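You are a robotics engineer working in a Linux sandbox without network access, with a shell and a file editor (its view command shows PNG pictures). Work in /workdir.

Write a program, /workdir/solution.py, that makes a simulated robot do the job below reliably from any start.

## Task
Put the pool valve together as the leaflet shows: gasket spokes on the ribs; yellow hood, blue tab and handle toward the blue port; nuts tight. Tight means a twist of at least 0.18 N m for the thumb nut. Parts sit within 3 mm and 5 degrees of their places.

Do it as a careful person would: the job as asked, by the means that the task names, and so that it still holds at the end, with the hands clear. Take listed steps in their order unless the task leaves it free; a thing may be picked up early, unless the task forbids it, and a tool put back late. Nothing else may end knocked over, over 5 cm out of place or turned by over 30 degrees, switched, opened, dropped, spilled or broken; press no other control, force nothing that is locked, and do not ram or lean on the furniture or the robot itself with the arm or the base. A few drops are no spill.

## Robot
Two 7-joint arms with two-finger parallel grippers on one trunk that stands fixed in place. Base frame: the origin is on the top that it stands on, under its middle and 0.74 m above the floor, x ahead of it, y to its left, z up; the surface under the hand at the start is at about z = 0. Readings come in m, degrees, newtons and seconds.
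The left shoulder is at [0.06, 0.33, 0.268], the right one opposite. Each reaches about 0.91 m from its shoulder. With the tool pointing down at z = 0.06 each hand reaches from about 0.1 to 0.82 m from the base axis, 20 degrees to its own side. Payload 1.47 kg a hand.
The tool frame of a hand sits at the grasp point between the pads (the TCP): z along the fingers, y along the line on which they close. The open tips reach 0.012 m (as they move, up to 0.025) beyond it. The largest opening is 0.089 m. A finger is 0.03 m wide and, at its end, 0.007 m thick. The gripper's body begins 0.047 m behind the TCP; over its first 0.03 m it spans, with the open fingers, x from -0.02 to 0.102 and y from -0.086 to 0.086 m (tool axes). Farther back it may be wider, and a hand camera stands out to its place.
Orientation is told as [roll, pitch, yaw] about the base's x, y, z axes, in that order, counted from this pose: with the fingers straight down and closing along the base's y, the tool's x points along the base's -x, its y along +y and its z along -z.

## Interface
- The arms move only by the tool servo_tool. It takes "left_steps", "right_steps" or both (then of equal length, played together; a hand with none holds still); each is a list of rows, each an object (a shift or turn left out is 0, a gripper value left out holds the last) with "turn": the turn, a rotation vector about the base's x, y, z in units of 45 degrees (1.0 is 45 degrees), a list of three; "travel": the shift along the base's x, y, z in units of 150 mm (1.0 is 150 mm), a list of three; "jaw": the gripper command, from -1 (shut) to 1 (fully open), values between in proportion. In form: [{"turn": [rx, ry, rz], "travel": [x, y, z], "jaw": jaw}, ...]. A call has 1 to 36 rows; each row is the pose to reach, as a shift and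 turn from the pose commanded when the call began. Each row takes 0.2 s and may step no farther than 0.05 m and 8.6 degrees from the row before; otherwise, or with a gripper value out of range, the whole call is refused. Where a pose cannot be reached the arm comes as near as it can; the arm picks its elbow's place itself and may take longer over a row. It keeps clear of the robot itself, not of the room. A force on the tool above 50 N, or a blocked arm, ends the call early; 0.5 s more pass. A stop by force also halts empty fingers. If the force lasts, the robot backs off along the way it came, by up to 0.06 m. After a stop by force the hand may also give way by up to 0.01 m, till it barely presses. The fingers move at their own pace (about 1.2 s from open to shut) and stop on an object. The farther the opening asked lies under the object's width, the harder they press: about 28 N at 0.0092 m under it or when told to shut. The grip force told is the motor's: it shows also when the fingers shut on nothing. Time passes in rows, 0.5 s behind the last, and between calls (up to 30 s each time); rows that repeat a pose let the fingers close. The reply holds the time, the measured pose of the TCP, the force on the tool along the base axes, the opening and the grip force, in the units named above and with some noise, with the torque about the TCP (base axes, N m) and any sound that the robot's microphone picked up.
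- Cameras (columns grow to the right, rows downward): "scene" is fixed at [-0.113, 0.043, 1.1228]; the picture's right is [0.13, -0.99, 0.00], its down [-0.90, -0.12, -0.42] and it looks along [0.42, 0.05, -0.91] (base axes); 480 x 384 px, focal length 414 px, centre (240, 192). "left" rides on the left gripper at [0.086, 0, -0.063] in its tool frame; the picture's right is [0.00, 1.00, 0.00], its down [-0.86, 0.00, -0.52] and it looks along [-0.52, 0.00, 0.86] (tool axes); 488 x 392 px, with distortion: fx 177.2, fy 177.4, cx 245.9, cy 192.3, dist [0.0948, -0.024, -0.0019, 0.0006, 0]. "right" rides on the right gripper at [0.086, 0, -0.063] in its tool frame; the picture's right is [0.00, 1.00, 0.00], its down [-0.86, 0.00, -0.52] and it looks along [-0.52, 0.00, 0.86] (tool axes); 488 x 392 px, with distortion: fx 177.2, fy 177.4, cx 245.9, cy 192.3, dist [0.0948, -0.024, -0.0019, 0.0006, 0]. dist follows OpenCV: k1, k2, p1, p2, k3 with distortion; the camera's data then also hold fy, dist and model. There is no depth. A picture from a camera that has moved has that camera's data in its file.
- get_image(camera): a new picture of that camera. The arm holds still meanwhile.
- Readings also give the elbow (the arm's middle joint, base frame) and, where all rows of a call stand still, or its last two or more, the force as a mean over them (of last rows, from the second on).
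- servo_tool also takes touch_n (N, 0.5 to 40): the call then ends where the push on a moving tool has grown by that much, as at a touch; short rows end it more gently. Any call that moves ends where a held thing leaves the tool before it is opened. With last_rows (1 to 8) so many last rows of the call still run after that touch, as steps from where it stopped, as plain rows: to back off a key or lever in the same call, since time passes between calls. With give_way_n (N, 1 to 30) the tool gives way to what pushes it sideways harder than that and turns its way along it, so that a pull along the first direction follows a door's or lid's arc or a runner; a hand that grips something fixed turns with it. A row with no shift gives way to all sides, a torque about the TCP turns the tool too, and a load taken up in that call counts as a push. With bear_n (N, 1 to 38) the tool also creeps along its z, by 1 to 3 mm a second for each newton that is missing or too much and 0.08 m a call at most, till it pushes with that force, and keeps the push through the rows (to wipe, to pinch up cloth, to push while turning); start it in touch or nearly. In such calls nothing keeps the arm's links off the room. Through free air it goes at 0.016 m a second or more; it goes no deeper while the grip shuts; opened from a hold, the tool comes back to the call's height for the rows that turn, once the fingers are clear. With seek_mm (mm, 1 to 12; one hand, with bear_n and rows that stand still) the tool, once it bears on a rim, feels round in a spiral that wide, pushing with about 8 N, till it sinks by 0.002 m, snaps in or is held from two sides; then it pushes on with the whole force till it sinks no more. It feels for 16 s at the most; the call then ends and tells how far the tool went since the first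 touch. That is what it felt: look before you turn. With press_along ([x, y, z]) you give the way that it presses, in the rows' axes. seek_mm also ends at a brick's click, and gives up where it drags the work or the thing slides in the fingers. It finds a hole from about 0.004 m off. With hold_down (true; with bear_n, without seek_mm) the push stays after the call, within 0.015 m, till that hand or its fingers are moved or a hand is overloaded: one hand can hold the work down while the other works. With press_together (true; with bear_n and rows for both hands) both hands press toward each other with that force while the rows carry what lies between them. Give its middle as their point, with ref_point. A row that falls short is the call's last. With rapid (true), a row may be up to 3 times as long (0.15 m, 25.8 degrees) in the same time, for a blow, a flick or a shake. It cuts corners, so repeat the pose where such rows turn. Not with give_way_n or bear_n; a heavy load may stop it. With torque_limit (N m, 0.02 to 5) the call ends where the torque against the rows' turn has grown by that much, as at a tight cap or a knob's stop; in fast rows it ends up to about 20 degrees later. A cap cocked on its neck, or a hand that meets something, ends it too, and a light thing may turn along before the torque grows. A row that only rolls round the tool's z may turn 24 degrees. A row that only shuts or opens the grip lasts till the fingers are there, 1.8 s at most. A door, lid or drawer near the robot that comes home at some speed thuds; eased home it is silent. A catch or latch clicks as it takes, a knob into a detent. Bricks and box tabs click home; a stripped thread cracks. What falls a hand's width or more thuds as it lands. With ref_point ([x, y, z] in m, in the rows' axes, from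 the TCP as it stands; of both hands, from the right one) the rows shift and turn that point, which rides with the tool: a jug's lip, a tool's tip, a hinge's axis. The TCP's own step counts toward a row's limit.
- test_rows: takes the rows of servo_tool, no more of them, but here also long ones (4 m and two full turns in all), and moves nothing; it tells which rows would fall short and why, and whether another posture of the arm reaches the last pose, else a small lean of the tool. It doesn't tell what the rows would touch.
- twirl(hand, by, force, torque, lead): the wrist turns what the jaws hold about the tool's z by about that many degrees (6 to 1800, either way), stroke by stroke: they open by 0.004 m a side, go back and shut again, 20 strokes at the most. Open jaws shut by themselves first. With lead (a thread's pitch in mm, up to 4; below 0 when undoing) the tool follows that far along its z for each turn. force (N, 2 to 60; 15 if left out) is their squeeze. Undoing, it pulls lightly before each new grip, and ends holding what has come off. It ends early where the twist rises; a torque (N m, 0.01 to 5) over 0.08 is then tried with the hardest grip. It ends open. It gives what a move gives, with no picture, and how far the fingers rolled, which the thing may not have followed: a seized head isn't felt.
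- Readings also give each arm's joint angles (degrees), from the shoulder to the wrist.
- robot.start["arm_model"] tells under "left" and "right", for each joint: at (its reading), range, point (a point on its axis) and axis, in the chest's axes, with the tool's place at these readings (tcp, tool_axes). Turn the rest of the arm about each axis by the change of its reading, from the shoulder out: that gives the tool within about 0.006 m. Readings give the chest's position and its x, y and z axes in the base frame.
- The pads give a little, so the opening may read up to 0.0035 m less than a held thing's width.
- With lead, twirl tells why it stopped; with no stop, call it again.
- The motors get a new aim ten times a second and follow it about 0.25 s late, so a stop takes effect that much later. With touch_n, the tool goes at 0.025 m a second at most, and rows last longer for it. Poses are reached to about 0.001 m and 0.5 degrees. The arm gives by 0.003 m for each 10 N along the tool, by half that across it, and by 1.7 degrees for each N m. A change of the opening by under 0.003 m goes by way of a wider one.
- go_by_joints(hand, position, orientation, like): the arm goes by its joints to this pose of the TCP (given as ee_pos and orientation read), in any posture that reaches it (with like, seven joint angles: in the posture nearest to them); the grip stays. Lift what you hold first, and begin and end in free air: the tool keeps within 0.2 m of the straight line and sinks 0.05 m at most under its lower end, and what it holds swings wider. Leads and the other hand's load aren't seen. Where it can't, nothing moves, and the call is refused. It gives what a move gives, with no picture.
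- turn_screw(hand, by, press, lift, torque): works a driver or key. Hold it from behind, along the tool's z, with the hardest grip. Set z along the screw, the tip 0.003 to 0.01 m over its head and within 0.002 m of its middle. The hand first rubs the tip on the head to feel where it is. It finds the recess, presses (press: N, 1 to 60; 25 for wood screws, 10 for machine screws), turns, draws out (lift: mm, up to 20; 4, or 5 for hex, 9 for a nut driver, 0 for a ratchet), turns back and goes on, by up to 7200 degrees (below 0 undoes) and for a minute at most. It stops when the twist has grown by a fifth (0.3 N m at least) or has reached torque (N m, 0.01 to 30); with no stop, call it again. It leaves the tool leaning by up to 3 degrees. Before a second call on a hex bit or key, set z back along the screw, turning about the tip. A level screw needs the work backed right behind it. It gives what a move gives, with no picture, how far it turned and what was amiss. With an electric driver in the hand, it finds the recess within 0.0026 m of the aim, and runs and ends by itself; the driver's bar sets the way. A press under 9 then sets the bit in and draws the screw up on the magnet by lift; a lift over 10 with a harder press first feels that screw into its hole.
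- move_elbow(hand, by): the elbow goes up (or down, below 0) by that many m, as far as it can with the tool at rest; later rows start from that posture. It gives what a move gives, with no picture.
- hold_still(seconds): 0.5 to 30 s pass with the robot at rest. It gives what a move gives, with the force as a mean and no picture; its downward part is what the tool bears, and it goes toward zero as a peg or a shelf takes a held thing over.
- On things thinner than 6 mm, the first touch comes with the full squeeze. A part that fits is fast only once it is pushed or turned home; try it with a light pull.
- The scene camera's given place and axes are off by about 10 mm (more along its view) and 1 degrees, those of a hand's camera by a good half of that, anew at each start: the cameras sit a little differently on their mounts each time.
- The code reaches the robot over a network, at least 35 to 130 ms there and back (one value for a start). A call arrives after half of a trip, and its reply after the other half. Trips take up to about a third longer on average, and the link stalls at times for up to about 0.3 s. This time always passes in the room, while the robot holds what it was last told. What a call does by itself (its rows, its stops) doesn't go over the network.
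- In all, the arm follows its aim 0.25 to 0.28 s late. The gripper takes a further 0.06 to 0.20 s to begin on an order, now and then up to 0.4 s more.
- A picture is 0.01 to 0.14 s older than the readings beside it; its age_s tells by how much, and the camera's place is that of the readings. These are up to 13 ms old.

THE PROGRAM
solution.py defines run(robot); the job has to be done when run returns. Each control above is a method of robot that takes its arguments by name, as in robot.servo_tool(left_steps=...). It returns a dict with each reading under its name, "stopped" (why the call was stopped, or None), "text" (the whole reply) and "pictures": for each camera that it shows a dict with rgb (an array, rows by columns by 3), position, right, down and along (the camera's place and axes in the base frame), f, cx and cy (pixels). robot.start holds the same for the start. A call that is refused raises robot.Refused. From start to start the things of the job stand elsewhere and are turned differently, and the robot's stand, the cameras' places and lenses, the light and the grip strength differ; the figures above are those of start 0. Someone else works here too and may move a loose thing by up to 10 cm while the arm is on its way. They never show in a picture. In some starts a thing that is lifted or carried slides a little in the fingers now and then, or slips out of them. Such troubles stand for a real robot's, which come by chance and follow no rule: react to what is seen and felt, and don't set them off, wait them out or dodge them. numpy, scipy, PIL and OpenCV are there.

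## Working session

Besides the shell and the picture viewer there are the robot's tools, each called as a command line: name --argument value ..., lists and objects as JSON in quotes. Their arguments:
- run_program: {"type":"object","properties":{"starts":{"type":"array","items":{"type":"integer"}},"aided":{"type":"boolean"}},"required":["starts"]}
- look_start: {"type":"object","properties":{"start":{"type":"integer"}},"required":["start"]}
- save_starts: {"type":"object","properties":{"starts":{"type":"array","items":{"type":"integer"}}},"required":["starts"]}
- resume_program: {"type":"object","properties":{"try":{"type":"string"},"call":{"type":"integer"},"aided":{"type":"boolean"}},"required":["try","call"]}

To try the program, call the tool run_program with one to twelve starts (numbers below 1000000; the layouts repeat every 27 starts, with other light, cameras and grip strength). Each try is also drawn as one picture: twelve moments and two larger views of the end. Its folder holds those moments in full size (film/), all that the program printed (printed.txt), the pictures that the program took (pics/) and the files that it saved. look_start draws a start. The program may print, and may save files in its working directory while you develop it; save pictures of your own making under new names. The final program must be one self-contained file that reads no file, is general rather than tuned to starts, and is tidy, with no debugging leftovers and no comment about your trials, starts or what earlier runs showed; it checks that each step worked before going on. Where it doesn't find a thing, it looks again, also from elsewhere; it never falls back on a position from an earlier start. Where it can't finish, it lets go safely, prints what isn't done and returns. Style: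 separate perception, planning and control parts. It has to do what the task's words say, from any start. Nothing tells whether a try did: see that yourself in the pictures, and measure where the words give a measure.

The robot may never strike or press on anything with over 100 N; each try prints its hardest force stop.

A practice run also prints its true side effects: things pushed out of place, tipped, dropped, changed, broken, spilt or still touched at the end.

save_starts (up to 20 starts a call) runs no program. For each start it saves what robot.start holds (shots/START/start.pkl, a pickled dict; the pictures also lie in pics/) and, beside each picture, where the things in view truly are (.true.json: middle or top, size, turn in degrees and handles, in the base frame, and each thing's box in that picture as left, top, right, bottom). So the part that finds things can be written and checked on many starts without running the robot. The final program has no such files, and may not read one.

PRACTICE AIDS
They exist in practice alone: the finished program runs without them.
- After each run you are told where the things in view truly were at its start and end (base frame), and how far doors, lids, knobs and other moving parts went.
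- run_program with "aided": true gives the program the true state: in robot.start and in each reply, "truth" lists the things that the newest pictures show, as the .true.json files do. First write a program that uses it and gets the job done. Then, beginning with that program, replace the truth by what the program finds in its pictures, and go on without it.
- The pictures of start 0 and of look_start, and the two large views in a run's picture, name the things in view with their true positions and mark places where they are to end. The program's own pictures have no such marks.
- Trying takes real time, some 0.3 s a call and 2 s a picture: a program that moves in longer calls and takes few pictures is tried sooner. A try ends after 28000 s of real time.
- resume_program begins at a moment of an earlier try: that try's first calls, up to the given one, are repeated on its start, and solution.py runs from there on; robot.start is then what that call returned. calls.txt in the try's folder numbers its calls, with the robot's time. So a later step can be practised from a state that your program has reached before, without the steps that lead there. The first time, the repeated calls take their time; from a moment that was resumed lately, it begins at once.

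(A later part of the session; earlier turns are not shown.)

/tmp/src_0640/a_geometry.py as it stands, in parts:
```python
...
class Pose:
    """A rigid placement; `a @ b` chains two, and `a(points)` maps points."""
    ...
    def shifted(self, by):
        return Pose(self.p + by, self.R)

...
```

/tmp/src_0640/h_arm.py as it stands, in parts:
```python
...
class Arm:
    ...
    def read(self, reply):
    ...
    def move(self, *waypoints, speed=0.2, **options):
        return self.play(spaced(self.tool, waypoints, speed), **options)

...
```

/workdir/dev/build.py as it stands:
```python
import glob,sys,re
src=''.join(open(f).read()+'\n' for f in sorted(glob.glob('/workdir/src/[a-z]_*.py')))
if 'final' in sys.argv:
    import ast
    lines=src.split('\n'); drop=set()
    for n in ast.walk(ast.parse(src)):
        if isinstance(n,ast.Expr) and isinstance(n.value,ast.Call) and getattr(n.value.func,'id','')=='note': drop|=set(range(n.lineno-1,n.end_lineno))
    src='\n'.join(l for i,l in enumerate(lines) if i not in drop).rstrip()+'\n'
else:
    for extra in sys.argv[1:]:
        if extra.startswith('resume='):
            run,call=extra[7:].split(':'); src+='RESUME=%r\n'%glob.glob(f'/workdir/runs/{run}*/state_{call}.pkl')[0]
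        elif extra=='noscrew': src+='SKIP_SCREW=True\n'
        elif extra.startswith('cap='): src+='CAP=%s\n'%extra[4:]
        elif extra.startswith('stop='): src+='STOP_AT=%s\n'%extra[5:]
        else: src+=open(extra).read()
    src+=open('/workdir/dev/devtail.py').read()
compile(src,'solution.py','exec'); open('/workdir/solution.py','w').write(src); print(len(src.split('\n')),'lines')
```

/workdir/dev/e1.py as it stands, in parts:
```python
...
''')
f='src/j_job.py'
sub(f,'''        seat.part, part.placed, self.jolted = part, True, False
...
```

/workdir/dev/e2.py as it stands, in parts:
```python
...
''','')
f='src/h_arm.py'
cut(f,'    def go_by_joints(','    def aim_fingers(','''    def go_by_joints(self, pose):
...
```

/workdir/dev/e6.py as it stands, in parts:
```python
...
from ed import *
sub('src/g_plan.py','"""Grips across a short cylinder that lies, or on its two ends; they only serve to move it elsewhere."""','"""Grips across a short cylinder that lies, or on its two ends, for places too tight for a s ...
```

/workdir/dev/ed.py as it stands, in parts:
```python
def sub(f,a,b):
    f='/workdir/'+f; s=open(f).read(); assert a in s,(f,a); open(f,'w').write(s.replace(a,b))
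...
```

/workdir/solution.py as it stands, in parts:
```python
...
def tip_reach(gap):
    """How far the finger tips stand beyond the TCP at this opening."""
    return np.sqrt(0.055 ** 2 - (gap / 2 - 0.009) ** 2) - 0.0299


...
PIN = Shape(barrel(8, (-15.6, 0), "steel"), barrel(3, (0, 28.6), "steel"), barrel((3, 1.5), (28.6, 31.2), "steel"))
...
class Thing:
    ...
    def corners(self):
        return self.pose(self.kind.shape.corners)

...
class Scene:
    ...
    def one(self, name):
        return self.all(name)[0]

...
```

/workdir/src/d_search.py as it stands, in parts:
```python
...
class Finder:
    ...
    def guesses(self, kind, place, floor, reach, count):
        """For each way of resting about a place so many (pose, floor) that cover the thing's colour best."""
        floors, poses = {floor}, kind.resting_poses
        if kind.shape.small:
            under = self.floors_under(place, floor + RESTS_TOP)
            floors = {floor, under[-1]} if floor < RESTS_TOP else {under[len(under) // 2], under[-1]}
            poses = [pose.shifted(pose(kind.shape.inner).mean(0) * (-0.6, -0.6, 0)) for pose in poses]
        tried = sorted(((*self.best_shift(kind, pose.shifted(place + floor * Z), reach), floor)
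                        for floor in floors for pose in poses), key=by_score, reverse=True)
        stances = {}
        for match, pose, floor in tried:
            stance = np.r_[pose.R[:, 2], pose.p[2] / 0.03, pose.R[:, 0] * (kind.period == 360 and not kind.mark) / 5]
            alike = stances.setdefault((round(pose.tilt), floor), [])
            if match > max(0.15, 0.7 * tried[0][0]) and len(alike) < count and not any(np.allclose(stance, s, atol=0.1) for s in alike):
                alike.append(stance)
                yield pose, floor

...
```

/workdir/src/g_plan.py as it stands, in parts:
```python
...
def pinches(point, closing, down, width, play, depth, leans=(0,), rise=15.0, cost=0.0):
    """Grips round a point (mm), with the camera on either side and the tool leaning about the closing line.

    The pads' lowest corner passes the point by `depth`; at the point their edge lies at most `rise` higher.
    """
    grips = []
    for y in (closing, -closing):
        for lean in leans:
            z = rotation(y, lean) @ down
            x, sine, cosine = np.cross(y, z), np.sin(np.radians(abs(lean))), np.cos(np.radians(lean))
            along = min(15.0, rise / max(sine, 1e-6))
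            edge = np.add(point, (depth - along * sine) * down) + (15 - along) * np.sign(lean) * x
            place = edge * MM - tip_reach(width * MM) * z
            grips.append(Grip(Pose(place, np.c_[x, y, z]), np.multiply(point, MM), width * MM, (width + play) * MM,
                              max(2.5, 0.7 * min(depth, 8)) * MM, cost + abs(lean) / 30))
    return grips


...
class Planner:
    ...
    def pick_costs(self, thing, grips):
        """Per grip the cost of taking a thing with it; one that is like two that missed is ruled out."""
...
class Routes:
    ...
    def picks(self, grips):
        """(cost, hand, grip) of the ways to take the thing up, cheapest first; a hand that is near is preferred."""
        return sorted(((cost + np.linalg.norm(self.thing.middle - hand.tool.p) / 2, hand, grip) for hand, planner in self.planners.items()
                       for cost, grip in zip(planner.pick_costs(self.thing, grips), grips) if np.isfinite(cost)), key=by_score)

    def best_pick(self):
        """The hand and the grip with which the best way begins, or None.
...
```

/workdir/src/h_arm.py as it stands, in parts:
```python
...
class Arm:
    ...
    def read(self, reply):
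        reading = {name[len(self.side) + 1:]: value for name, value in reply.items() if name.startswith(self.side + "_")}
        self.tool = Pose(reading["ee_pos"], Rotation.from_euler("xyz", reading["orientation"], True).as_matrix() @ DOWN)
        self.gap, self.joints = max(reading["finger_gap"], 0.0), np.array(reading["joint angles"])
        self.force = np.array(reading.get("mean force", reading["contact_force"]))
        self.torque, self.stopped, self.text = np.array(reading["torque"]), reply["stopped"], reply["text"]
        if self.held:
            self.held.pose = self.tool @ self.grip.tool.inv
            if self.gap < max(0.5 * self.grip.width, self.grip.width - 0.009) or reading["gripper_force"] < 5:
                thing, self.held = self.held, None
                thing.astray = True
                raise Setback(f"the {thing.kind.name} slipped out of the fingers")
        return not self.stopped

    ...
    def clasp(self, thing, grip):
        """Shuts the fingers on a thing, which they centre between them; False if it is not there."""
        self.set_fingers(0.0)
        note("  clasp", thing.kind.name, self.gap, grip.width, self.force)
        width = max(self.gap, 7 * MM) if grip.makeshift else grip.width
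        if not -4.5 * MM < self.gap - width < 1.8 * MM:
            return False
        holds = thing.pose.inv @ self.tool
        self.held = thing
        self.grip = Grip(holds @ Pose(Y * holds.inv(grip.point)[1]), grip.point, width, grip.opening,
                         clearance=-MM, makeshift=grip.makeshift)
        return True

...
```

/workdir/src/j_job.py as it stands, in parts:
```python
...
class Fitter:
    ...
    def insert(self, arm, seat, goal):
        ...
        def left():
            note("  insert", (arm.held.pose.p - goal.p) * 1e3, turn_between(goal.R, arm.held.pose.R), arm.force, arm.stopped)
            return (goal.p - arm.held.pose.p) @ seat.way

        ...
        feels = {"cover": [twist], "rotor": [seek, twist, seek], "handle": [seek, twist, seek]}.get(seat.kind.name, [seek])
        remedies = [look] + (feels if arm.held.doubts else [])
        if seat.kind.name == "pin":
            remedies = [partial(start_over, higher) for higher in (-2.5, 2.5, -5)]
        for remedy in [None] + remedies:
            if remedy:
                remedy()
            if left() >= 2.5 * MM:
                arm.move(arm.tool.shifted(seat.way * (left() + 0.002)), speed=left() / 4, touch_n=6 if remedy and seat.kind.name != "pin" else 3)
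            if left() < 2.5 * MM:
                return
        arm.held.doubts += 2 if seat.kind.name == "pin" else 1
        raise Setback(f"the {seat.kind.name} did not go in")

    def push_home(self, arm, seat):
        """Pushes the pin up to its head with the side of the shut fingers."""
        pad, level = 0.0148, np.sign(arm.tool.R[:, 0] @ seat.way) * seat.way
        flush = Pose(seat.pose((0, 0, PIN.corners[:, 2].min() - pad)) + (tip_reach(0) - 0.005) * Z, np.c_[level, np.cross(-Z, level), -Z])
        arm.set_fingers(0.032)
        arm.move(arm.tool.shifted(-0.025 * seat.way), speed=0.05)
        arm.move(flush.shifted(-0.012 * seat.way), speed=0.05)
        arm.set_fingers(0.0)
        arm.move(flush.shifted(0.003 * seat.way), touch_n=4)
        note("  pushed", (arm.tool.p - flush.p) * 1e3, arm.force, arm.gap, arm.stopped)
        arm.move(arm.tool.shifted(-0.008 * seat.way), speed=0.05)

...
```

```bash
cd /workdir && cat > /tmp/e7.py <<'EOF'
import sys,re,glob; sys.path.append('dev')
from ed import sub
sub('src/h_arm.py','''        self.force = np.array(reading.get("mean force", reading["contact_force"]))
        self.torque, self.stopped, self.text = np.array(reading["torque"]), reply["stopped"], reply["text"]
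''','''        self.torque, self.stopped = np.array(reading["torque"]), reply["stopped"]
''')
for f in glob.glob('src/*.py'):
    s=open(f).read(); t=s.replace(', arm.force','').replace(', self.force','')
    if t!=s: open(f,'w').write(t)
sub('src/g_plan.py','''x, sine, cosine = np.cross(y, z), np.sin(np.radians(abs(lean))), np.cos(np.radians(lean))''','''x, sine = np.cross(y, z), np.sin(np.radians(abs(lean)))''')
sub('src/d_search.py','''            if match > max(0.15, 0.7 * tried[0][0]) and len(alike) < count and not any(np.allclose(stance, s, atol=0.1) for s in alike):
''','''            new = len(alike) < count and not any(np.allclose(stance, other, atol=0.1) for other in alike)
            if new and match > max(0.15, 0.7 * tried[0][0]):
''')
sub('src/g_plan.py','''        return sorted(((cost + np.linalg.norm(self.thing.middle - hand.tool.p) / 2, hand, grip) for hand, planner in self.planners.items()
                       for cost, grip in zip(planner.pick_costs(self.thing, grips), grips) if np.isfinite(cost)), key=by_score)
''','''        return sorted(((cost + np.linalg.norm(self.thing.middle - hand.tool.p) / 2, hand, grip)
                       for hand, planner in self.planners.items()
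                       for cost, grip in zip(planner.pick_costs(self.thing, grips), grips) if np.isfinite(cost)), key=by_score)
''')
sub('src/j_job.py','''                arm.move(arm.tool.shifted(seat.way * (left() + 0.002)), speed=left() / 4, touch_n=6 if remedy and seat.kind.name != "pin" else 3)
''','''                push = 6 if remedy and seat.kind.name != "pin" else 3
                arm.move(arm.tool.shifted(seat.way * (left() + 0.002)), speed=left() / 4, touch_n=push)
''')
sub('src/j_job.py','''        flush = Pose(seat.pose((0, 0, PIN.corners[:, 2].min() - pad)) + (tip_reach(0) - 0.005) * Z, np.c_[level, np.cross(-Z, level), -Z])
''','''        behind_head = seat.pose((0, 0, PIN.corners[:, 2].min() - pad))
        flush = Pose(behind_head + (tip_reach(0) - 0.005) * Z, np.c_[level, np.cross(-Z, level), -Z])
''')
EOF
python3 /tmp/e7.py; grep -n "\.force\|\.text\b" src/*.py dev/devtail.py dev/x_*.py; python3 dev/build.py final; python3 dev/unused.py; head -3 src/a_geometry.py; cp solution.py final_v2.py; OPENBLAS_NUM_THREADS=1 python3 dev/t9.py 3
```

```text
dev/x_guard.py:6:        print(a.side, a.go_by_joints(pose, a.linkage.solve([pose])[0][0]), a.joints, a.linkage.solve([pose])[0][0].round(), a.text[-200:])
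2380 lines
unused []
undefined []
long []
import re
from contextlib import suppress
from copy import copy
3 gas:l0/1.0 rot:r16/0.4 was:l0/0.7 spr:l0/0.0 cov:l0/0.0 nut:r7/0.2 nut:r0/0.3 nut:r0/0.0 nut:r0/0.6 han:l0/0.2 pin:r18/1.9
```

```bash
cd /workdir && python3 - <<'EOF'
f='src/a_geometry.py'; s=open(f).read()
open(f,'w').write('''"""Assembles the pool valve: gasket, rotor, washer, spring, cover, four thumb nuts, handle and pin.

Perception fits models of the parts to the hand cameras' pictures, planning chooses grips and
collision-free ways, and control fits the parts in the leaflet's order and checks each one.
"""

'''+s)
EOF
python3 dev/build.py final; python3 dev/unused.py; cp solution.py final_v2.py; python3 -c "import solution; print(solution.run)"
```

```text
2386 lines
unused []
undefined []
long []
<function run at 0x7f32c6e78540>
```

run_program --starts '[204,205,206,207,208,209,210,211,212,213,214,215]'

```text
start 204: the program ran to its end; ended at 1134 s after 560 calls; force stops 0; side effects: none; picture: runs/039_start204/film.png
truly, at the start (base frame, m): spoked gasket middle [0.484, 0.267, 0.008], turned -38.0 degrees; valve rotor middle [0.235, 0.575, 0.052], turned -90.0 degrees; thrust washer middle [0.437, 0.255, 0.003], turned 42.0 degrees; valve spring middle [0.477, 0.471, 0.012], turned 47.0 degrees; valve cover middle [0.335, -0.135, 0.021], turned 90.0 degrees; valve handle middle [0.573, -0.214, 0.013], turned -111.0 degrees; handle pin middle [0.394, -0.297, 0.018], turned -109.0 degrees; thumb nut middle [0.441, -0.01, 0.009], turned 174.0 degrees; thumb nut middle [0.403, -0.389, 0.009], turned -66.0 degrees; thumb nut middle [0.166, -0.329, 0.009], turned -104.0 degrees; thumb nut middle [0.2, -0.012, 0.009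], turned 89.0 degrees; pin holder middle [0.394, -0.297, 0.009], turned -109.0 degrees; handle rest middle [0.48, -0.074, 0.017], turned -90.0 degrees; leaflet middle [0.685, 0.09, 0.133], turned -91.0 degrees; gasket rest middle [0.34, 0.31, 0.006], turned -90.0 degrees
truly, at the end (base frame, m): valve rotor middle [0.341, 0.1, 0.097], turned -90.0 degrees; valve cover middle [0.341, 0.091, 0.106], turned -90.0 degrees; valve handle middle [0.341, 0.054, 0.123], turned -90.0 degrees; handle pin middle [0.319, 0.101, 0.136], turned 88.0 degrees; thumb nut middle [0.393, 0.047, 0.101], turned 136.0 degrees; thumb nut middle [0.287, 0.047, 0.101], turned -13.0 degrees; thumb nut middle [0.393, 0.153, 0.101], turned -17.0 degrees; thumb nut middle [0.287, 0.153, 0.101], turned 99.0 degrees; handle rest middle [0.48, -0.074, 0.017], turned -90.0 degrees; gasket rest middle [0.34, 0.31, 0.006], turned -90.0 degrees; leaflet middle [0.685, 0.09, 0.133], turned -91.0 degrees
Setback: the pin slipped out of the fingers.
Setback: the pin slipped out of the fingers.
Stopped: the pin is nowhere to be seen. Not fitted: pin.

start 205: the program ran to its end; ended at 883 s after 460 calls; force stops 0; side effects: none; picture: runs/039_start205/film.png
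truly, at the start (base frame, m): spoked gasket middle [0.473, 0.28, 0.004], turned 88.0 degrees; valve rotor middle [0.343, 0.556, 0.052], turned 110.0 degrees; thrust washer middle [0.484, 0.116, 0.003], turned -38.0 degrees; valve spring middle [0.537, 0.434, 0.012], turned 43.0 degrees; valve cover middle [0.31, -0.089, 0.021], turned 67.0 degrees; valve handle middle [0.486, -0.063, 0.03], turned -76.0 degrees; handle pin middle [0.442, -0.265, 0.018], turned -71.0 degrees; thumb nut middle [0.26, -0.451, 0.009], turned -18.0 degrees; thumb nut middle [0.359, -0.381, 0.009], turned 111.0 degrees; thumb nut middle [0.644, -0.156, 0.009], turned 166.0 degrees; thumb nut middle [0.218, -0.295, 0.009], turned -117.0 degrees; pin holder middle [0.442, -0.265, 0.009], turned -71.0 degrees; handle rest middle [0.476, -0.019, 0.017], turned -76.0 degrees; leaflet middle [0.665, 0.108, 0.133], turned -85.0 degrees; gasket rest middle [0.34, 0.31, 0.006], turned -90.0 degrees
truly, at the end (base frame, m): valve rotor middle [0.341, 0.1, 0.097], turned -90.0 degrees; valve spring middle [0.343, 0.1, 0.096], turned -1.0 degrees; valve cover middle [0.341, 0.091, 0.106], turned -90.0 degrees; valve handle middle [0.341, 0.054, 0.123], turned -90.0 degrees; handle pin middle [0.336, 0.1, 0.139], turned -90.0 degrees; thumb nut middle [0.287, 0.047, 0.101], turned 51.0 degrees; thumb nut middle [0.393, 0.153, 0.101], turned 138.0 degrees; thumb nut middle [0.393, 0.047, 0.101], turned -112.0 degrees; thumb nut middle [0.287, 0.153, 0.101], turned 179.0 degrees; handle rest middle [0.476, -0.019, 0.017], turned -76.0 degrees; gasket rest middle [0.34, 0.31, 0.006], turned -90.0 degrees; leaflet middle [0.665, 0.108, 0.133], turned -85.0 degrees
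The valve is assembled.

start 206: the program ran to its end; ended at 917 s after 495 calls; force stops 0; side effects: none; picture: runs/039_start206/film.png
truly, at the start (base frame, m): spoked gasket middle [0.489, 0.346, 0.004], turned 0.0 degrees; valve rotor middle [0.261, 0.58, 0.052], turned -146.0 degrees; thrust washer middle [0.473, 0.514, 0.003], turned 67.0 degrees; valve spring middle [0.49, 0.19, 0.012], turned -68.0 degrees; valve cover middle [0.288, -0.043, 0.021], turned 74.0 degrees; valve handle middle [0.559, 0.049, 0.013], turned 93.0 degrees; handle pin middle [0.556, -0.15, 0.018], turned -69.0 degrees; thumb nut middle [0.217, 0.189, 0.009], turned -170.0 degrees; thumb nut middle [0.158, -0.251, 0.009], turned 103.0 degrees; thumb nut middle [0.484, 0.105, 0.009], turned 68.0 degrees; thumb nut middle [0.567, -0.069, 0.009], turned 167.0 degrees; gasket rest middle [0.34, 0.41, 0.006], turned -90.0 degrees; handle rest middle [0.48, 0.026, 0.017], turned -90.0 degrees; leaflet middle [0.682, 0.19, 0.133], turned -89.0 degrees; pin holder middle [0.556, -0.15, 0.009], turned -69.0 degrees; rotor rest middle [0.36, 0.6, 0.011], turned -68.0 degrees
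truly, at the end (base frame, m): valve rotor middle [0.341, 0.2, 0.097], turned -91.0 degrees; valve cover middle [0.34, 0.192, 0.106], turned -90.0 degrees; valve handle middle [0.34, 0.154, 0.123], turned -91.0 degrees; handle pin middle [0.336, 0.2, 0.138], turned -90.0 degrees; thumb nut middle [0.287, 0.253, 0.101], turned 5.0 degrees; thumb nut middle [0.287, 0.147, 0.101], turned 129.0 degrees; thumb nut middle [0.393, 0.147, 0.101], turned 48.0 degrees; thumb nut middle [0.393, 0.253, 0.101], turned -164.0 degrees; gasket rest middle [0.34, 0.41, 0.006], turned -90.0 degrees; handle rest middle [0.48, 0.026, 0.017], turned -90.0 degrees; leaflet middle [0.682, 0.19, 0.133], turned -89.0 degrees
Setback: the washer did not go in.
Setback: the fingers missed the nut.
The valve is assembled.

start 207: the program ran to its end; ended at 965 s after 507 calls; force stops 0; side effects: none; picture: runs/039_start207/film.png
truly, at the start (base frame, m): spoked gasket middle [0.441, 0.271, 0.011], turned 17.0 degrees; valve rotor middle [0.236, 0.476, 0.054], turned -64.0 degrees; thrust washer middle [0.448, 0.226, 0.016], turned 107.0 degrees; valve spring middle [0.19, 0.175, 0.012], turned -93.0 degrees; valve cover middle [0.271, -0.325, 0.021], turned -24.0 degrees; valve handle middle [0.368, -0.096, 0.03], turned -88.0 degrees; handle pin middle [0.449, -0.247, 0.018], turned -126.0 degrees; thumb nut middle [0.45, -0.16, 0.009], turned -13.0 degrees; thumb nut middle [0.492, -0.069, 0.009], turned -94.0 degrees; thumb nut middle [0.15, -0.101, 0.009], turned 99.0 degrees; thumb nut middle [0.543, -0.383, 0.009], turned 156.0 degrees; pin holder middle [0.449, -0.247, 0.009], turned -126.0 degrees; handle rest middle [0.367, -0.05, 0.017], turned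 -88.0 degrees; leaflet middle [0.672, 0.116, 0.133], turned -89.0 degrees; gasket rest middle [0.34, 0.31, 0.006], turned -90.0 degrees
truly, at the end (base frame, m): valve rotor middle [0.341, 0.1, 0.097], turned -90.0 degrees; valve cover middle [0.341, 0.091, 0.106], turned -90.0 degrees; valve handle middle [0.342, 0.054, 0.123], turned -90.0 degrees; handle pin middle [0.336, 0.1, 0.138], turned -89.0 degrees; thumb nut middle [0.393, 0.153, 0.101], turned 45.0 degrees; thumb nut middle [0.393, 0.047, 0.101], turned -116.0 degrees; thumb nut middle [0.287, 0.153, 0.101], turned 93.0 degrees; thumb nut middle [0.287, 0.047, 0.101], turned -153.0 degrees; handle rest middle [0.367, -0.05, 0.017], turned -88.0 degrees; gasket rest middle [0.34, 0.31, 0.006], turned -90.0 degrees; leaflet middle [0.672, 0.116, 0.133], turned -89.0 degrees
Setback: the fingers missed the spring.
Setback: the nut slipped out of the fingers.
The valve is assembled.

start 208: the program ran to its end; ended at 934 s after 474 calls; force stops 0; side effects: none; picture: runs/039_start208/film.png
truly, at the start (base frame, m): spoked gasket middle [0.431, 0.304, 0.004], turned 66.0 degrees; valve rotor middle [0.238, 0.606, 0.052], turned 91.0 degrees; thrust washer middle [0.466, 0.057, 0.003], turned -141.0 degrees; valve spring middle [0.557, 0.411, 0.012], turned 41.0 degrees; valve cover middle [0.215, -0.082, 0.021], turned 92.0 degrees; valve handle middle [0.521, -0.13, 0.013], turned -45.0 degrees; handle pin middle [0.373, -0.204, 0.018], turned -101.0 degrees; thumb nut middle [0.157, 0.072, 0.009], turned 172.0 degrees; thumb nut middle [0.281, -0.217, 0.009], turned -39.0 degrees; thumb nut middle [0.286, -0.271, 0.009], turned 103.0 degrees; thumb nut middle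 [0.434, -0.292, 0.009], turned -9.0 degrees; pin holder middle [0.373, -0.204, 0.009], turned -101.0 degrees; handle rest middle [0.43, -0.024, 0.017], turned -90.0 degrees; leaflet middle [0.631, 0.143, 0.133], turned -88.0 degrees; gasket rest middle [0.29, 0.36, 0.006], turned -90.0 degrees
truly, at the end (base frame, m): valve rotor middle [0.291, 0.15, 0.097], turned -90.0 degrees; valve cover middle [0.29, 0.142, 0.106], turned -90.0 degrees; valve handle middle [0.291, 0.104, 0.123], turned -90.0 degrees; handle pin middle [0.286, 0.15, 0.138], turned -90.0 degrees; thumb nut middle [0.343, 0.097, 0.101], turned 114.0 degrees; thumb nut middle [0.237, 0.203, 0.101], turned -46.0 degrees; thumb nut middle [0.343, 0.203, 0.101], turned 126.0 degrees; thumb nut middle [0.237, 0.097, 0.101], turned 24.0 degrees; gasket rest middle [0.29, 0.36, 0.006], turned -90.0 degrees; handle rest middle [0.43, -0.024, 0.017], turned -90.0 degrees; leaflet middle [0.631, 0.143, 0.133], turned -88.0 degrees
Setback: the fingers missed the washer.
The valve is assembled.

start 209: the program ran to its end; ended at 955 s after 486 calls; force stops 1, the hardest at 50 N; side effects: none; picture: runs/039_start209/film.png
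truly, at the start (base frame, m): spoked gasket middle [0.444, 0.313, 0.004], turned -89.0 degrees; valve rotor middle [0.227, 0.399, 0.052], turned -169.0 degrees; thrust washer middle [0.238, 0.253, 0.003], turned 125.0 degrees; valve spring middle [0.464, 0.43, 0.012], turned -68.0 degrees; valve cover middle [0.211, 0.037, 0.021], turned 65.0 degrees; valve handle middle [0.643, -0.171, 0.013], turned 123.0 degrees; handle pin middle [0.512, -0.093, 0.018], turned -111.0 degrees; thumb nut middle [0.413, -0.082, 0.009], turned 63.0 degrees; thumb nut middle [0.399, -0.307, 0.009], turned 147.0 degrees; thumb nut middle [0.274, -0.161, 0.009], turned -128.0 degrees; thumb nut middle [0.13, -0.221, 0.009], turned -55.0 degrees; pin holder middle [0.512, -0.093, 0.009], turned -111.0 degrees; handle rest middle [0.48, 0.026, 0.017], turned -90.0 degrees; leaflet middle [0.634, 0.227, 0.133], turned -88.0 degrees; gasket rest middle [0.34, 0.41, 0.006], turned -90.0 degrees
truly, at the end (base frame, m): valve rotor middle [0.341, 0.2, 0.097], turned -91.0 degrees; valve cover middle [0.341, 0.192, 0.106], turned -90.0 degrees; valve handle middle [0.341, 0.155, 0.123], turned -90.0 degrees; handle pin middle [0.336, 0.201, 0.138], turned -90.0 degrees; thumb nut middle [0.393, 0.147, 0.101], turned 52.0 degrees; thumb nut middle [0.287, 0.147, 0.101], turned -175.0 degrees; thumb nut middle [0.287, 0.253, 0.101], turned -93.0 degrees; thumb nut middle [0.393, 0.253, 0.101], turned 27.0 degrees; gasket rest middle [0.34, 0.41, 0.006], turned -90.0 degrees; handle rest middle [0.48, 0.026, 0.017], turned -90.0 degrees; leaflet middle [0.634, 0.227, 0.133], turned -88.0 degrees
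Setback: the left arm did not get to its pose.
Setback: the nut did not go in.
Setback: the fingers missed the nut.
The valve is assembled.

start 210: the program ran to its end; ended at 983 s after 506 calls; force stops 0; side effects: none; picture: runs/039_start210/film.png
truly, at the start (base frame, m): spoked gasket middle [0.282, 0.331, 0.016], turned -35.0 degrees; valve rotor middle [0.421, 0.562, 0.052], turned -127.0 degrees; thrust washer middle [0.108, 0.118, 0.003], turned 86.0 degrees; valve spring middle [0.423, 0.33, 0.012], turned 24.0 degrees; valve cover middle [0.295, -0.047, 0.021], turned 94.0 degrees; valve handle middle [0.484, -0.132, 0.013], turned 175.0 degrees; handle pin middle [0.418, -0.217, 0.018], turned -107.0 degrees; thumb nut middle [0.166, -0.151, 0.009], turned -172.0 degrees; thumb nut middle [0.396, -0.288, 0.009], turned -121.0 degrees; thumb nut middle [0.427, 0.157, 0.009], turned 118.0 degrees; thumb nut middle [0.22, -0.303, 0.009], turned 19.0 degrees; leaflet middle [0.61, 0.193, 0.133], turned -98.0 degrees; pin holder middle [0.418, -0.217, 0.009], turned -107.0 degrees; handle rest middle [0.43, -0.024, 0.017], turned -90.0 degrees; gasket rest middle [0.285, 0.376, 0.006], turned -98.0 degrees
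truly, at the end (base frame, m): valve rotor middle [0.291, 0.15, 0.097], turned -90.0 degrees; valve cover middle [0.29, 0.142, 0.106], turned -89.0 degrees; valve handle middle [0.291, 0.105, 0.123], turned -90.0 degrees; handle pin middle [0.286, 0.151, 0.138], turned -89.0 degrees; thumb nut middle [0.237, 0.203, 0.101], turned 74.0 degrees; thumb nut middle [0.343, 0.203, 0.101], turned -99.0 degrees; thumb nut middle [0.343, 0.097, 0.101], turned 138.0 degrees; thumb nut middle [0.237, 0.097, 0.101], turned -68.0 degrees; gasket rest middle [0.285, 0.376, 0.006], turned -98.0 degrees; handle rest middle [0.43, -0.024, 0.017], turned -90.0 degrees; leaflet middle [0.61, 0.193, 0.133], turned -98.0 degrees
Setback: the cover slipped out of the fingers.
The valve is assembled.

start 211: the program ran to its end; ended at 887 s after 457 calls; force stops 0; side effects: none; picture: runs/039_start211/film.png
truly, at the start (base frame, m): spoked gasket middle [0.492, 0.206, 0.004], turned -84.0 degrees; valve rotor middle [0.464, 0.529, 0.055], turned 161.0 degrees; thrust washer middle [0.459, 0.132, 0.003], turned -76.0 degrees; valve spring middle [0.541, 0.305, 0.012], turned 138.0 degrees; valve cover middle [0.218, -0.023, 0.021], turned 96.0 degrees; valve handle middle [0.48, 0.008, 0.013], turned 116.0 degrees; handle pin middle [0.453, -0.319, 0.018], turned -66.0 degrees; thumb nut middle [0.387, -0.179, 0.009], turned -73.0 degrees; thumb nut middle [0.195, -0.23, 0.009], turned 12.0 degrees; thumb nut middle [0.525, -0.233, 0.009], turned -85.0 degrees; thumb nut middle [0.378, -0.257, 0.009], turned 93.0 degrees; handle rest middle [0.48, -0.074, 0.017], turned -90.0 degrees; gasket rest middle [0.34, 0.31, 0.006], turned -90.0 degrees;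 leaflet middle [0.687, 0.099, 0.133], turned -91.0 degrees; pin holder middle [0.453, -0.319, 0.009], turned -66.0 degrees
truly, at the end (base frame, m): valve rotor middle [0.341, 0.1, 0.097], turned -91.0 degrees; valve cover middle [0.34, 0.092, 0.106], turned -90.0 degrees; valve handle middle [0.341, 0.054, 0.123], turned -91.0 degrees; handle pin middle [0.335, 0.1, 0.138], turned -91.0 degrees; thumb nut middle [0.393, 0.047, 0.101], turned -83.0 degrees; thumb nut middle [0.287, 0.153, 0.101], turned -77.0 degrees; thumb nut middle [0.393, 0.153, 0.101], turned -64.0 degrees; thumb nut middle [0.287, 0.047, 0.101], turned 85.0 degrees; gasket rest middle [0.34, 0.31, 0.006], turned -90.0 degrees; handle rest middle [0.48, -0.074, 0.017], turned -90.0 degrees; leaflet middle [0.687, 0.099, 0.133], turned -91.0 degrees
The valve is assembled.

start 212: the program ran to its end; ended at 866 s after 449 calls; force stops 0; side effects: none; picture: runs/039_start212/film.png
truly, at the start (base frame, m): spoked gasket middle [0.502, 0.357, 0.004], turned -84.0 degrees; valve rotor middle [0.249, 0.401, 0.052], turned -75.0 degrees; thrust washer middle [0.144, 0.018, 0.003], turned -29.0 degrees; valve spring middle [0.457, 0.145, 0.012], turned -83.0 degrees; valve cover middle [0.335, -0.235, 0.021], turned 90.0 degrees; valve handle middle [0.098, -0.159, 0.013], turned 89.0 degrees; handle pin middle [0.395, -0.401, 0.018], turned -107.0 degrees; thumb nut middle [0.325, -0.413, 0.009], turned 69.0 degrees; thumb nut middle [0.573, -0.308, 0.009], turned -32.0 degrees; thumb nut middle [0.315, -0.484, 0.009], turned -90.0 degrees; thumb nut middle [0.458, -0.244, 0.009], turned -28.0 degrees; gasket rest middle [0.34, 0.21, 0.006], turned -90.0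 degrees; pin holder middle [0.395, -0.401, 0.009], turned -107.0 degrees; handle rest middle [0.48, -0.174, 0.017], turned -90.0 degrees; leaflet middle [0.687, -0.052, 0.133], turned -89.0 degrees
truly, at the end (base frame, m): valve rotor middle [0.34, 0.0, 0.097], turned -90.0 degrees; valve cover middle [0.34, -0.008, 0.106], turned -90.0 degrees; valve handle middle [0.341, -0.045, 0.123], turned -90.0 degrees; handle pin middle [0.335, 0.0, 0.138], turned -91.0 degrees; thumb nut middle [0.393, 0.053, 0.101], turned 120.0 degrees; thumb nut middle [0.287, 0.053, 0.101], turned 21.0 degrees; thumb nut middle [0.287, -0.053, 0.101], turned -47.0 degrees; thumb nut middle [0.393, -0.053, 0.101], turned -21.0 degrees; gasket rest middle [0.34, 0.21, 0.006], turned -90.0 degrees; handle rest middle [0.48, -0.174, 0.017], turned -90.0 degrees; leaflet middle [0.687, -0.052, 0.133], turned -89.0 degrees
The valve is assembled.

start 213: the program ran to its end; ended at 948 s after 486 calls; force stops 0; side effects: none; picture: runs/039_start213/film.png
truly, at the start (base frame, m): spoked gasket middle [0.321, 0.28, 0.016], turned -108.0 degrees; valve rotor middle [0.504, 0.219, 0.052], turned -63.0 degrees; thrust washer middle [0.457, 0.508, 0.003], turned 70.0 degrees; valve spring middle [0.517, 0.349, 0.012], turned 42.0 degrees; valve cover middle [0.217, -0.135, 0.021], turned -177.0 degrees; valve handle middle [0.504, -0.012, 0.03], turned -58.0 degrees; handle pin middle [0.5, -0.27, 0.018], turned -94.0 degrees; thumb nut middle [0.4, -0.362, 0.009], turned 177.0 degrees; thumb nut middle [0.394, -0.174, 0.009], turned 173.0 degrees; thumb nut middle [0.488, -0.343, 0.009], turned -2.0 degrees; thumb nut middle [0.24, -0.282, 0.009],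 turned -156.0 degrees; handle rest middle [0.479, 0.027, 0.017], turned -58.0 degrees; pin holder middle [0.5, -0.27, 0.009], turned -94.0 degrees; gasket rest middle [0.334, 0.32, 0.006], turned -105.0 degrees; leaflet middle [0.689, 0.141, 0.133], turned -92.0 degrees
truly, at the end (base frame, m): valve rotor middle [0.341, 0.1, 0.097], turned -91.0 degrees; valve cover middle [0.34, 0.092, 0.106], turned -90.0 degrees; valve handle middle [0.341, 0.055, 0.123], turned -91.0 degrees; handle pin middle [0.336, 0.1, 0.139], turned -90.0 degrees; thumb nut middle [0.287, 0.047, 0.101], turned -129.0 degrees; thumb nut middle [0.393, 0.047, 0.101], turned 167.0 degrees; thumb nut middle [0.393, 0.153, 0.101], turned 34.0 degrees; thumb nut middle [0.287, 0.153, 0.101], turned 146.0 degrees; handle rest middle [0.479, 0.027, 0.017], turned -58.0 degrees; gasket rest middle [0.334, 0.32, 0.006], turned -105.0 degrees
The valve is assembled.

start 214: the program ran to its end; ended at 827 s after 437 calls; force stops 0; side effects: none; picture: runs/039_start214/film.png
truly, at the start (base frame, m): spoked gasket middle [0.482, 0.295, 0.004], turned -81.0 degrees; valve rotor middle [0.174, 0.028, 0.052], turned -63.0 degrees; thrust washer middle [0.479, 0.018, 0.003], turned -91.0 degrees; valve spring middle [0.475, 0.08, 0.012], turned 54.0 degrees; valve cover middle [0.315, -0.228, 0.021], turned -105.0 degrees; valve handle middle [0.518, -0.246, 0.03], turned -86.0 degrees; handle pin middle [0.441, -0.441, 0.018], turned -80.0 degrees; thumb nut middle [0.169, -0.447, 0.009], turned 84.0 degrees; thumb nut middle [0.22, -0.524, 0.009], turned -131.0 degrees; thumb nut middle [0.158, -0.373, 0.009], turned -105.0 degrees; thumb nut middle [0.613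, -0.465, 0.009], turned -160.0 degrees; leaflet middle [0.661, -0.022, 0.133], turned -92.0 degrees; handle rest middle [0.515, -0.2, 0.017], turned -86.0 degrees; gasket rest middle [0.34, 0.16, 0.006], turned -90.0 degrees
truly, at the end (base frame, m): valve rotor middle [0.341, -0.05, 0.097], turned -90.0 degrees; valve cover middle [0.34, -0.058, 0.106], turned -90.0 degrees; valve handle middle [0.341, -0.096, 0.123], turned -90.0 degrees; handle pin middle [0.336, -0.05, 0.138], turned -91.0 degrees; thumb nut middle [0.287, 0.003, 0.101], turned 171.0 degrees; thumb nut middle [0.287, -0.103, 0.101], turned -65.0 degrees; thumb nut middle [0.393, -0.103, 0.101], turned -66.0 degrees; thumb nut middle [0.393, 0.003, 0.101], turned -131.0 degrees; gasket rest middle [0.34, 0.16, 0.006], turned -90.0 degrees; handle rest middle [0.515, -0.2, 0.017], turned -86.0 degrees; leaflet middle [0.661, -0.022, 0.133], turned -92.0 degrees
The valve is assembled.

start 215: the program ran to its end; ended at 948 s after 499 calls; force stops 0; side effects: none; picture: runs/039_start215/film.png
truly, at the start (base frame, m): spoked gasket middle [0.295, 0.3, 0.016], turned 11.0 degrees; valve rotor middle [0.194, 0.54, 0.052], turned -91.0 degrees; thrust washer middle [0.459, 0.316, 0.003], turned 56.0 degrees; valve spring middle [0.329, 0.481, 0.012], turned 8.0 degrees; valve cover middle [0.312, -0.09, 0.021], turned -176.0 degrees; valve handle middle [0.475, 0.191, 0.013], turned 162.0 degrees; handle pin middle [0.346, -0.333, 0.018], turned -64.0 degrees; thumb nut middle [0.517, -0.166, 0.009], turned -47.0 degrees; thumb nut middle [0.253, -0.342, 0.009], turned 153.0 degrees; thumb nut middle [0.369, -0.231, 0.009], turned -162.0 degrees; thumb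 nut middle [0.593, -0.17, 0.009], turned 58.0 degrees; pin holder middle [0.346, -0.333, 0.009], turned -64.0 degrees; handle rest middle [0.48, -0.074, 0.017], turned -90.0 degrees; gasket rest middle [0.34, 0.31, 0.006], turned -90.0 degrees; leaflet middle [0.679, 0.1, 0.133], turned -90.0 degrees
truly, at the end (base frame, m): valve rotor middle [0.341, 0.1, 0.097], turned -91.0 degrees; valve cover middle [0.34, 0.093, 0.106], turned -90.0 degrees; valve handle middle [0.341, 0.055, 0.123], turned -91.0 degrees; handle pin middle [0.336, 0.1, 0.138], turned -90.0 degrees; thumb nut middle [0.393, 0.047, 0.101], turned -42.0 degrees; thumb nut middle [0.287, 0.047, 0.101], turned 36.0 degrees; thumb nut middle [0.287, 0.153, 0.101], turned -176.0 degrees; thumb nut middle [0.393, 0.153, 0.101], turned 65.0 degrees; gasket rest middle [0.34, 0.31, 0.006], turned -90.0 degrees; handle rest middle [0.48, -0.074, 0.017], turned -90.0 degrees; leaflet middle [0.679, 0.1, 0.133], turned -90.0 degrees
Setback: the nut did not go in.
The valve is assembled.
```

```bash
cd /workdir && cmp solution.py final_v2.py && echo same; tail -n 150 runs/039_start204/calls.txt | head -90 | cut -c1-170; echo; grep -n -i "force\|stop" runs/039_start209/calls.txt | cut -c1-200 | head -40
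```

```text
same
411 850.0 s servo_tool
412 851.2 s servo_tool
413 852.4 s servo_tool
414 853.8 s servo_tool
415 857.4 s servo_tool
416 858.5 s hold_still
417 858.6 s get_image
418 860.5 s servo_tool
419 861.3 s servo_tool
420 862.1 s servo_tool
421 864.5 s servo_tool
422 865.9 s servo_tool
423 868.4 s servo_tool
424 869.8 s servo_tool
425 870.6 s servo_tool
426 874.7 s servo_tool
427 876.0 s servo_tool
428 877.4 s servo_tool
429 879.0 s servo_tool
430 882.1 s go_by_joints
431 883.0 s servo_tool
432 884.1 s hold_still
433 884.2 s get_image
434 888.1 s servo_tool
435 889.2 s hold_still
436 889.3 s get_image
437 900.4 s servo_tool
438 901.5 s hold_still
439 901.6 s get_image
440 905.5 s servo_tool
441 906.6 s hold_still
442 906.7 s get_image
443 910.1 s servo_tool
444 915.3 s servo_tool
445 916.4 s hold_still
446 916.6 s get_image
447 921.1 s servo_tool
448 922.2 s hold_still
449 922.3 s get_image
450 925.8 s servo_tool
451 928.4 s servo_tool
452 929.2 s servo_tool
453 930.0 s servo_tool
454 930.9 s servo_tool
455 932.0 s servo_tool
456 933.4 s servo_tool
457 935.0 s servo_tool
458 939.0 s servo_tool
459 940.1 s hold_still
460 940.2 s get_image
461 941.8 s servo_tool
462 945.2 s servo_tool
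463 946.2 s servo_tool
464 947.2 s servo_tool
465 952.1 s servo_tool
466 953.5 s servo_tool
467 957.2 s servo_tool
468 958.3 s hold_still
469 958.5 s get_image
470 962.3 s servo_tool
471 963.4 s hold_still
472 963.6 s get_image
473 970.5 s servo_tool
474 973.6 s go_by_joints
475 975.0 s servo_tool
476 976.2 s hold_still
477 976.3 s get_image
478 981.9 s servo_tool
479 983.1 s hold_still
480 983.2 s get_image
481 989.4 s servo_tool
482 990.2 s servo_tool
483 991.4 s hold_still
484 991.5 s get_image
485 995.4 s servo_tool
486 996.5 s hold_still
487 996.6 s get_image
488 1001.1 s servo_tool
489 1002.3 s hold_still
490 1002.4 s get_image
491 1006.7 s servo_tool
492 1007.8 s hold_still
493 1007.9 s get_image
494 1011.6 s servo_tool
495 1012.8 s hold_still
496 1012.9 s get_image
497 1016.8 s servo_tool
498 1017.9 s hold_still
499 1018.0 s get_image
500 1021.3 s servo_tool
```

View /workdir/runs/039_start204/film.png

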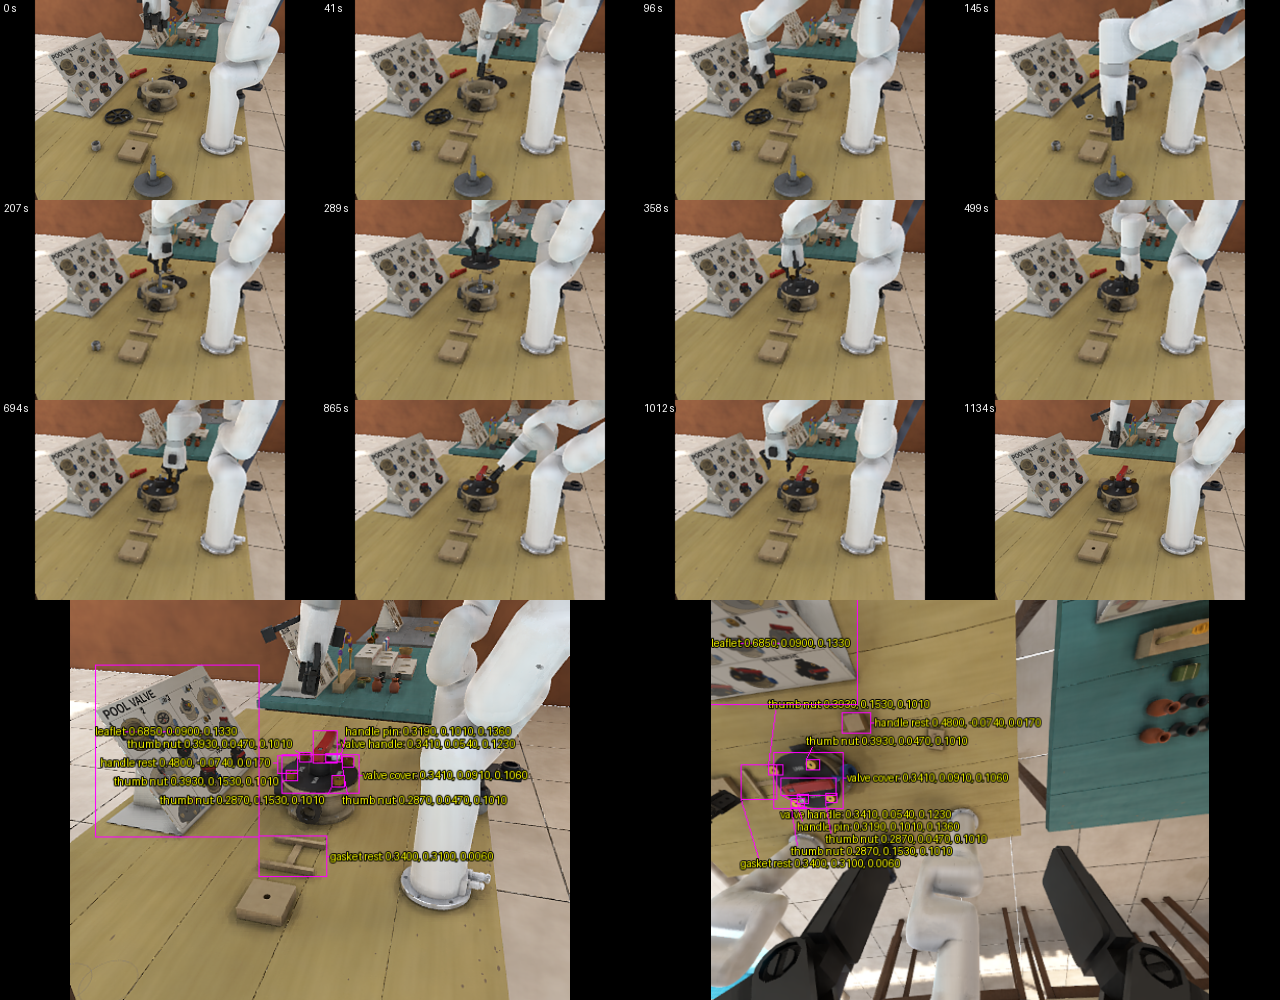

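```bash
cd /workdir && cmp solution.py final_v2.py && echo same && wc -l src/*.py && cat runs/039_start204/printed.txt && sed -n 440,520p runs/039_start204/calls.txt
```

```text
same
   228 src/a_geometry.py
   127 src/b_models.py
   223 src/c_view.py
   309 src/d_search.py
   204 src/e_scene.py
   215 src/f_reach.py
   395 src/g_plan.py
   135 src/h_arm.py
   209 src/i_workplace.py
   357 src/j_job.py
  2402 total
Setback: the pin slipped out of the fingers.
Setback: the pin slipped out of the fingers.
Stopped: the pin is nowhere to be seen. Not fitted: pin.
440 905.5 s servo_tool
441 906.6 s hold_still
442 906.7 s get_image
443 910.1 s servo_tool
444 915.3 s servo_tool
445 916.4 s hold_still
446 916.6 s get_image
447 921.1 s servo_tool
448 922.2 s hold_still
449 922.3 s get_image
450 925.8 s servo_tool
451 928.4 s servo_tool
452 929.2 s servo_tool
453 930.0 s servo_tool
454 930.9 s servo_tool
455 932.0 s servo_tool
456 933.4 s servo_tool
457 935.0 s servo_tool
458 939.0 s servo_tool
459 940.1 s hold_still
460 940.2 s get_image
461 941.8 s servo_tool
462 945.2 s servo_tool
463 946.2 s servo_tool
464 947.2 s servo_tool
465 952.1 s servo_tool
466 953.5 s servo_tool
467 957.2 s servo_tool
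468 958.3 s hold_still
469 958.5 s get_image
470 962.3 s servo_tool
471 963.4 s hold_still
472 963.6 s get_image
473 970.5 s servo_tool
474 973.6 s go_by_joints
475 975.0 s servo_tool
476 976.2 s hold_still
477 976.3 s get_image
478 981.9 s servo_tool
479 983.1 s hold_still
480 983.2 s get_image
481 989.4 s servo_tool
482 990.2 s servo_tool
483 991.4 s hold_still
484 991.5 s get_image
485 995.4 s servo_tool
486 996.5 s hold_still
487 996.6 s get_image
488 1001.1 s servo_tool
489 1002.3 s hold_still
490 1002.4 s get_image
491 1006.7 s servo_tool
492 1007.8 s hold_still
493 1007.9 s get_image
494 1011.6 s servo_tool
495 1012.8 s hold_still
496 1012.9 s get_image
497 1016.8 s servo_tool
498 1017.9 s hold_still
499 1018.0 s get_image
500 1021.3 s servo_tool
501 1022.4 s hold_still
502 1022.5 s get_image
503 1025.0 s servo_tool
504 1026.1 s hold_still
505 1026.2 s get_image
506 1029.1 s servo_tool
507 1032.4 s servo_tool
508 1033.5 s hold_still
509 1033.6 s get_image
510 1037.7 s servo_tool
511 1038.8 s hold_still
512 1039.0 s get_image
513 1043.7 s servo_tool
514 1046.6 s servo_tool
515 1047.7 s hold_still
516 1047.8 s get_image
517 1051.7 s servo_tool
518 1052.8 s hold_still
519 1053.0 s get_image
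520 1055.6 s servo_tool
```

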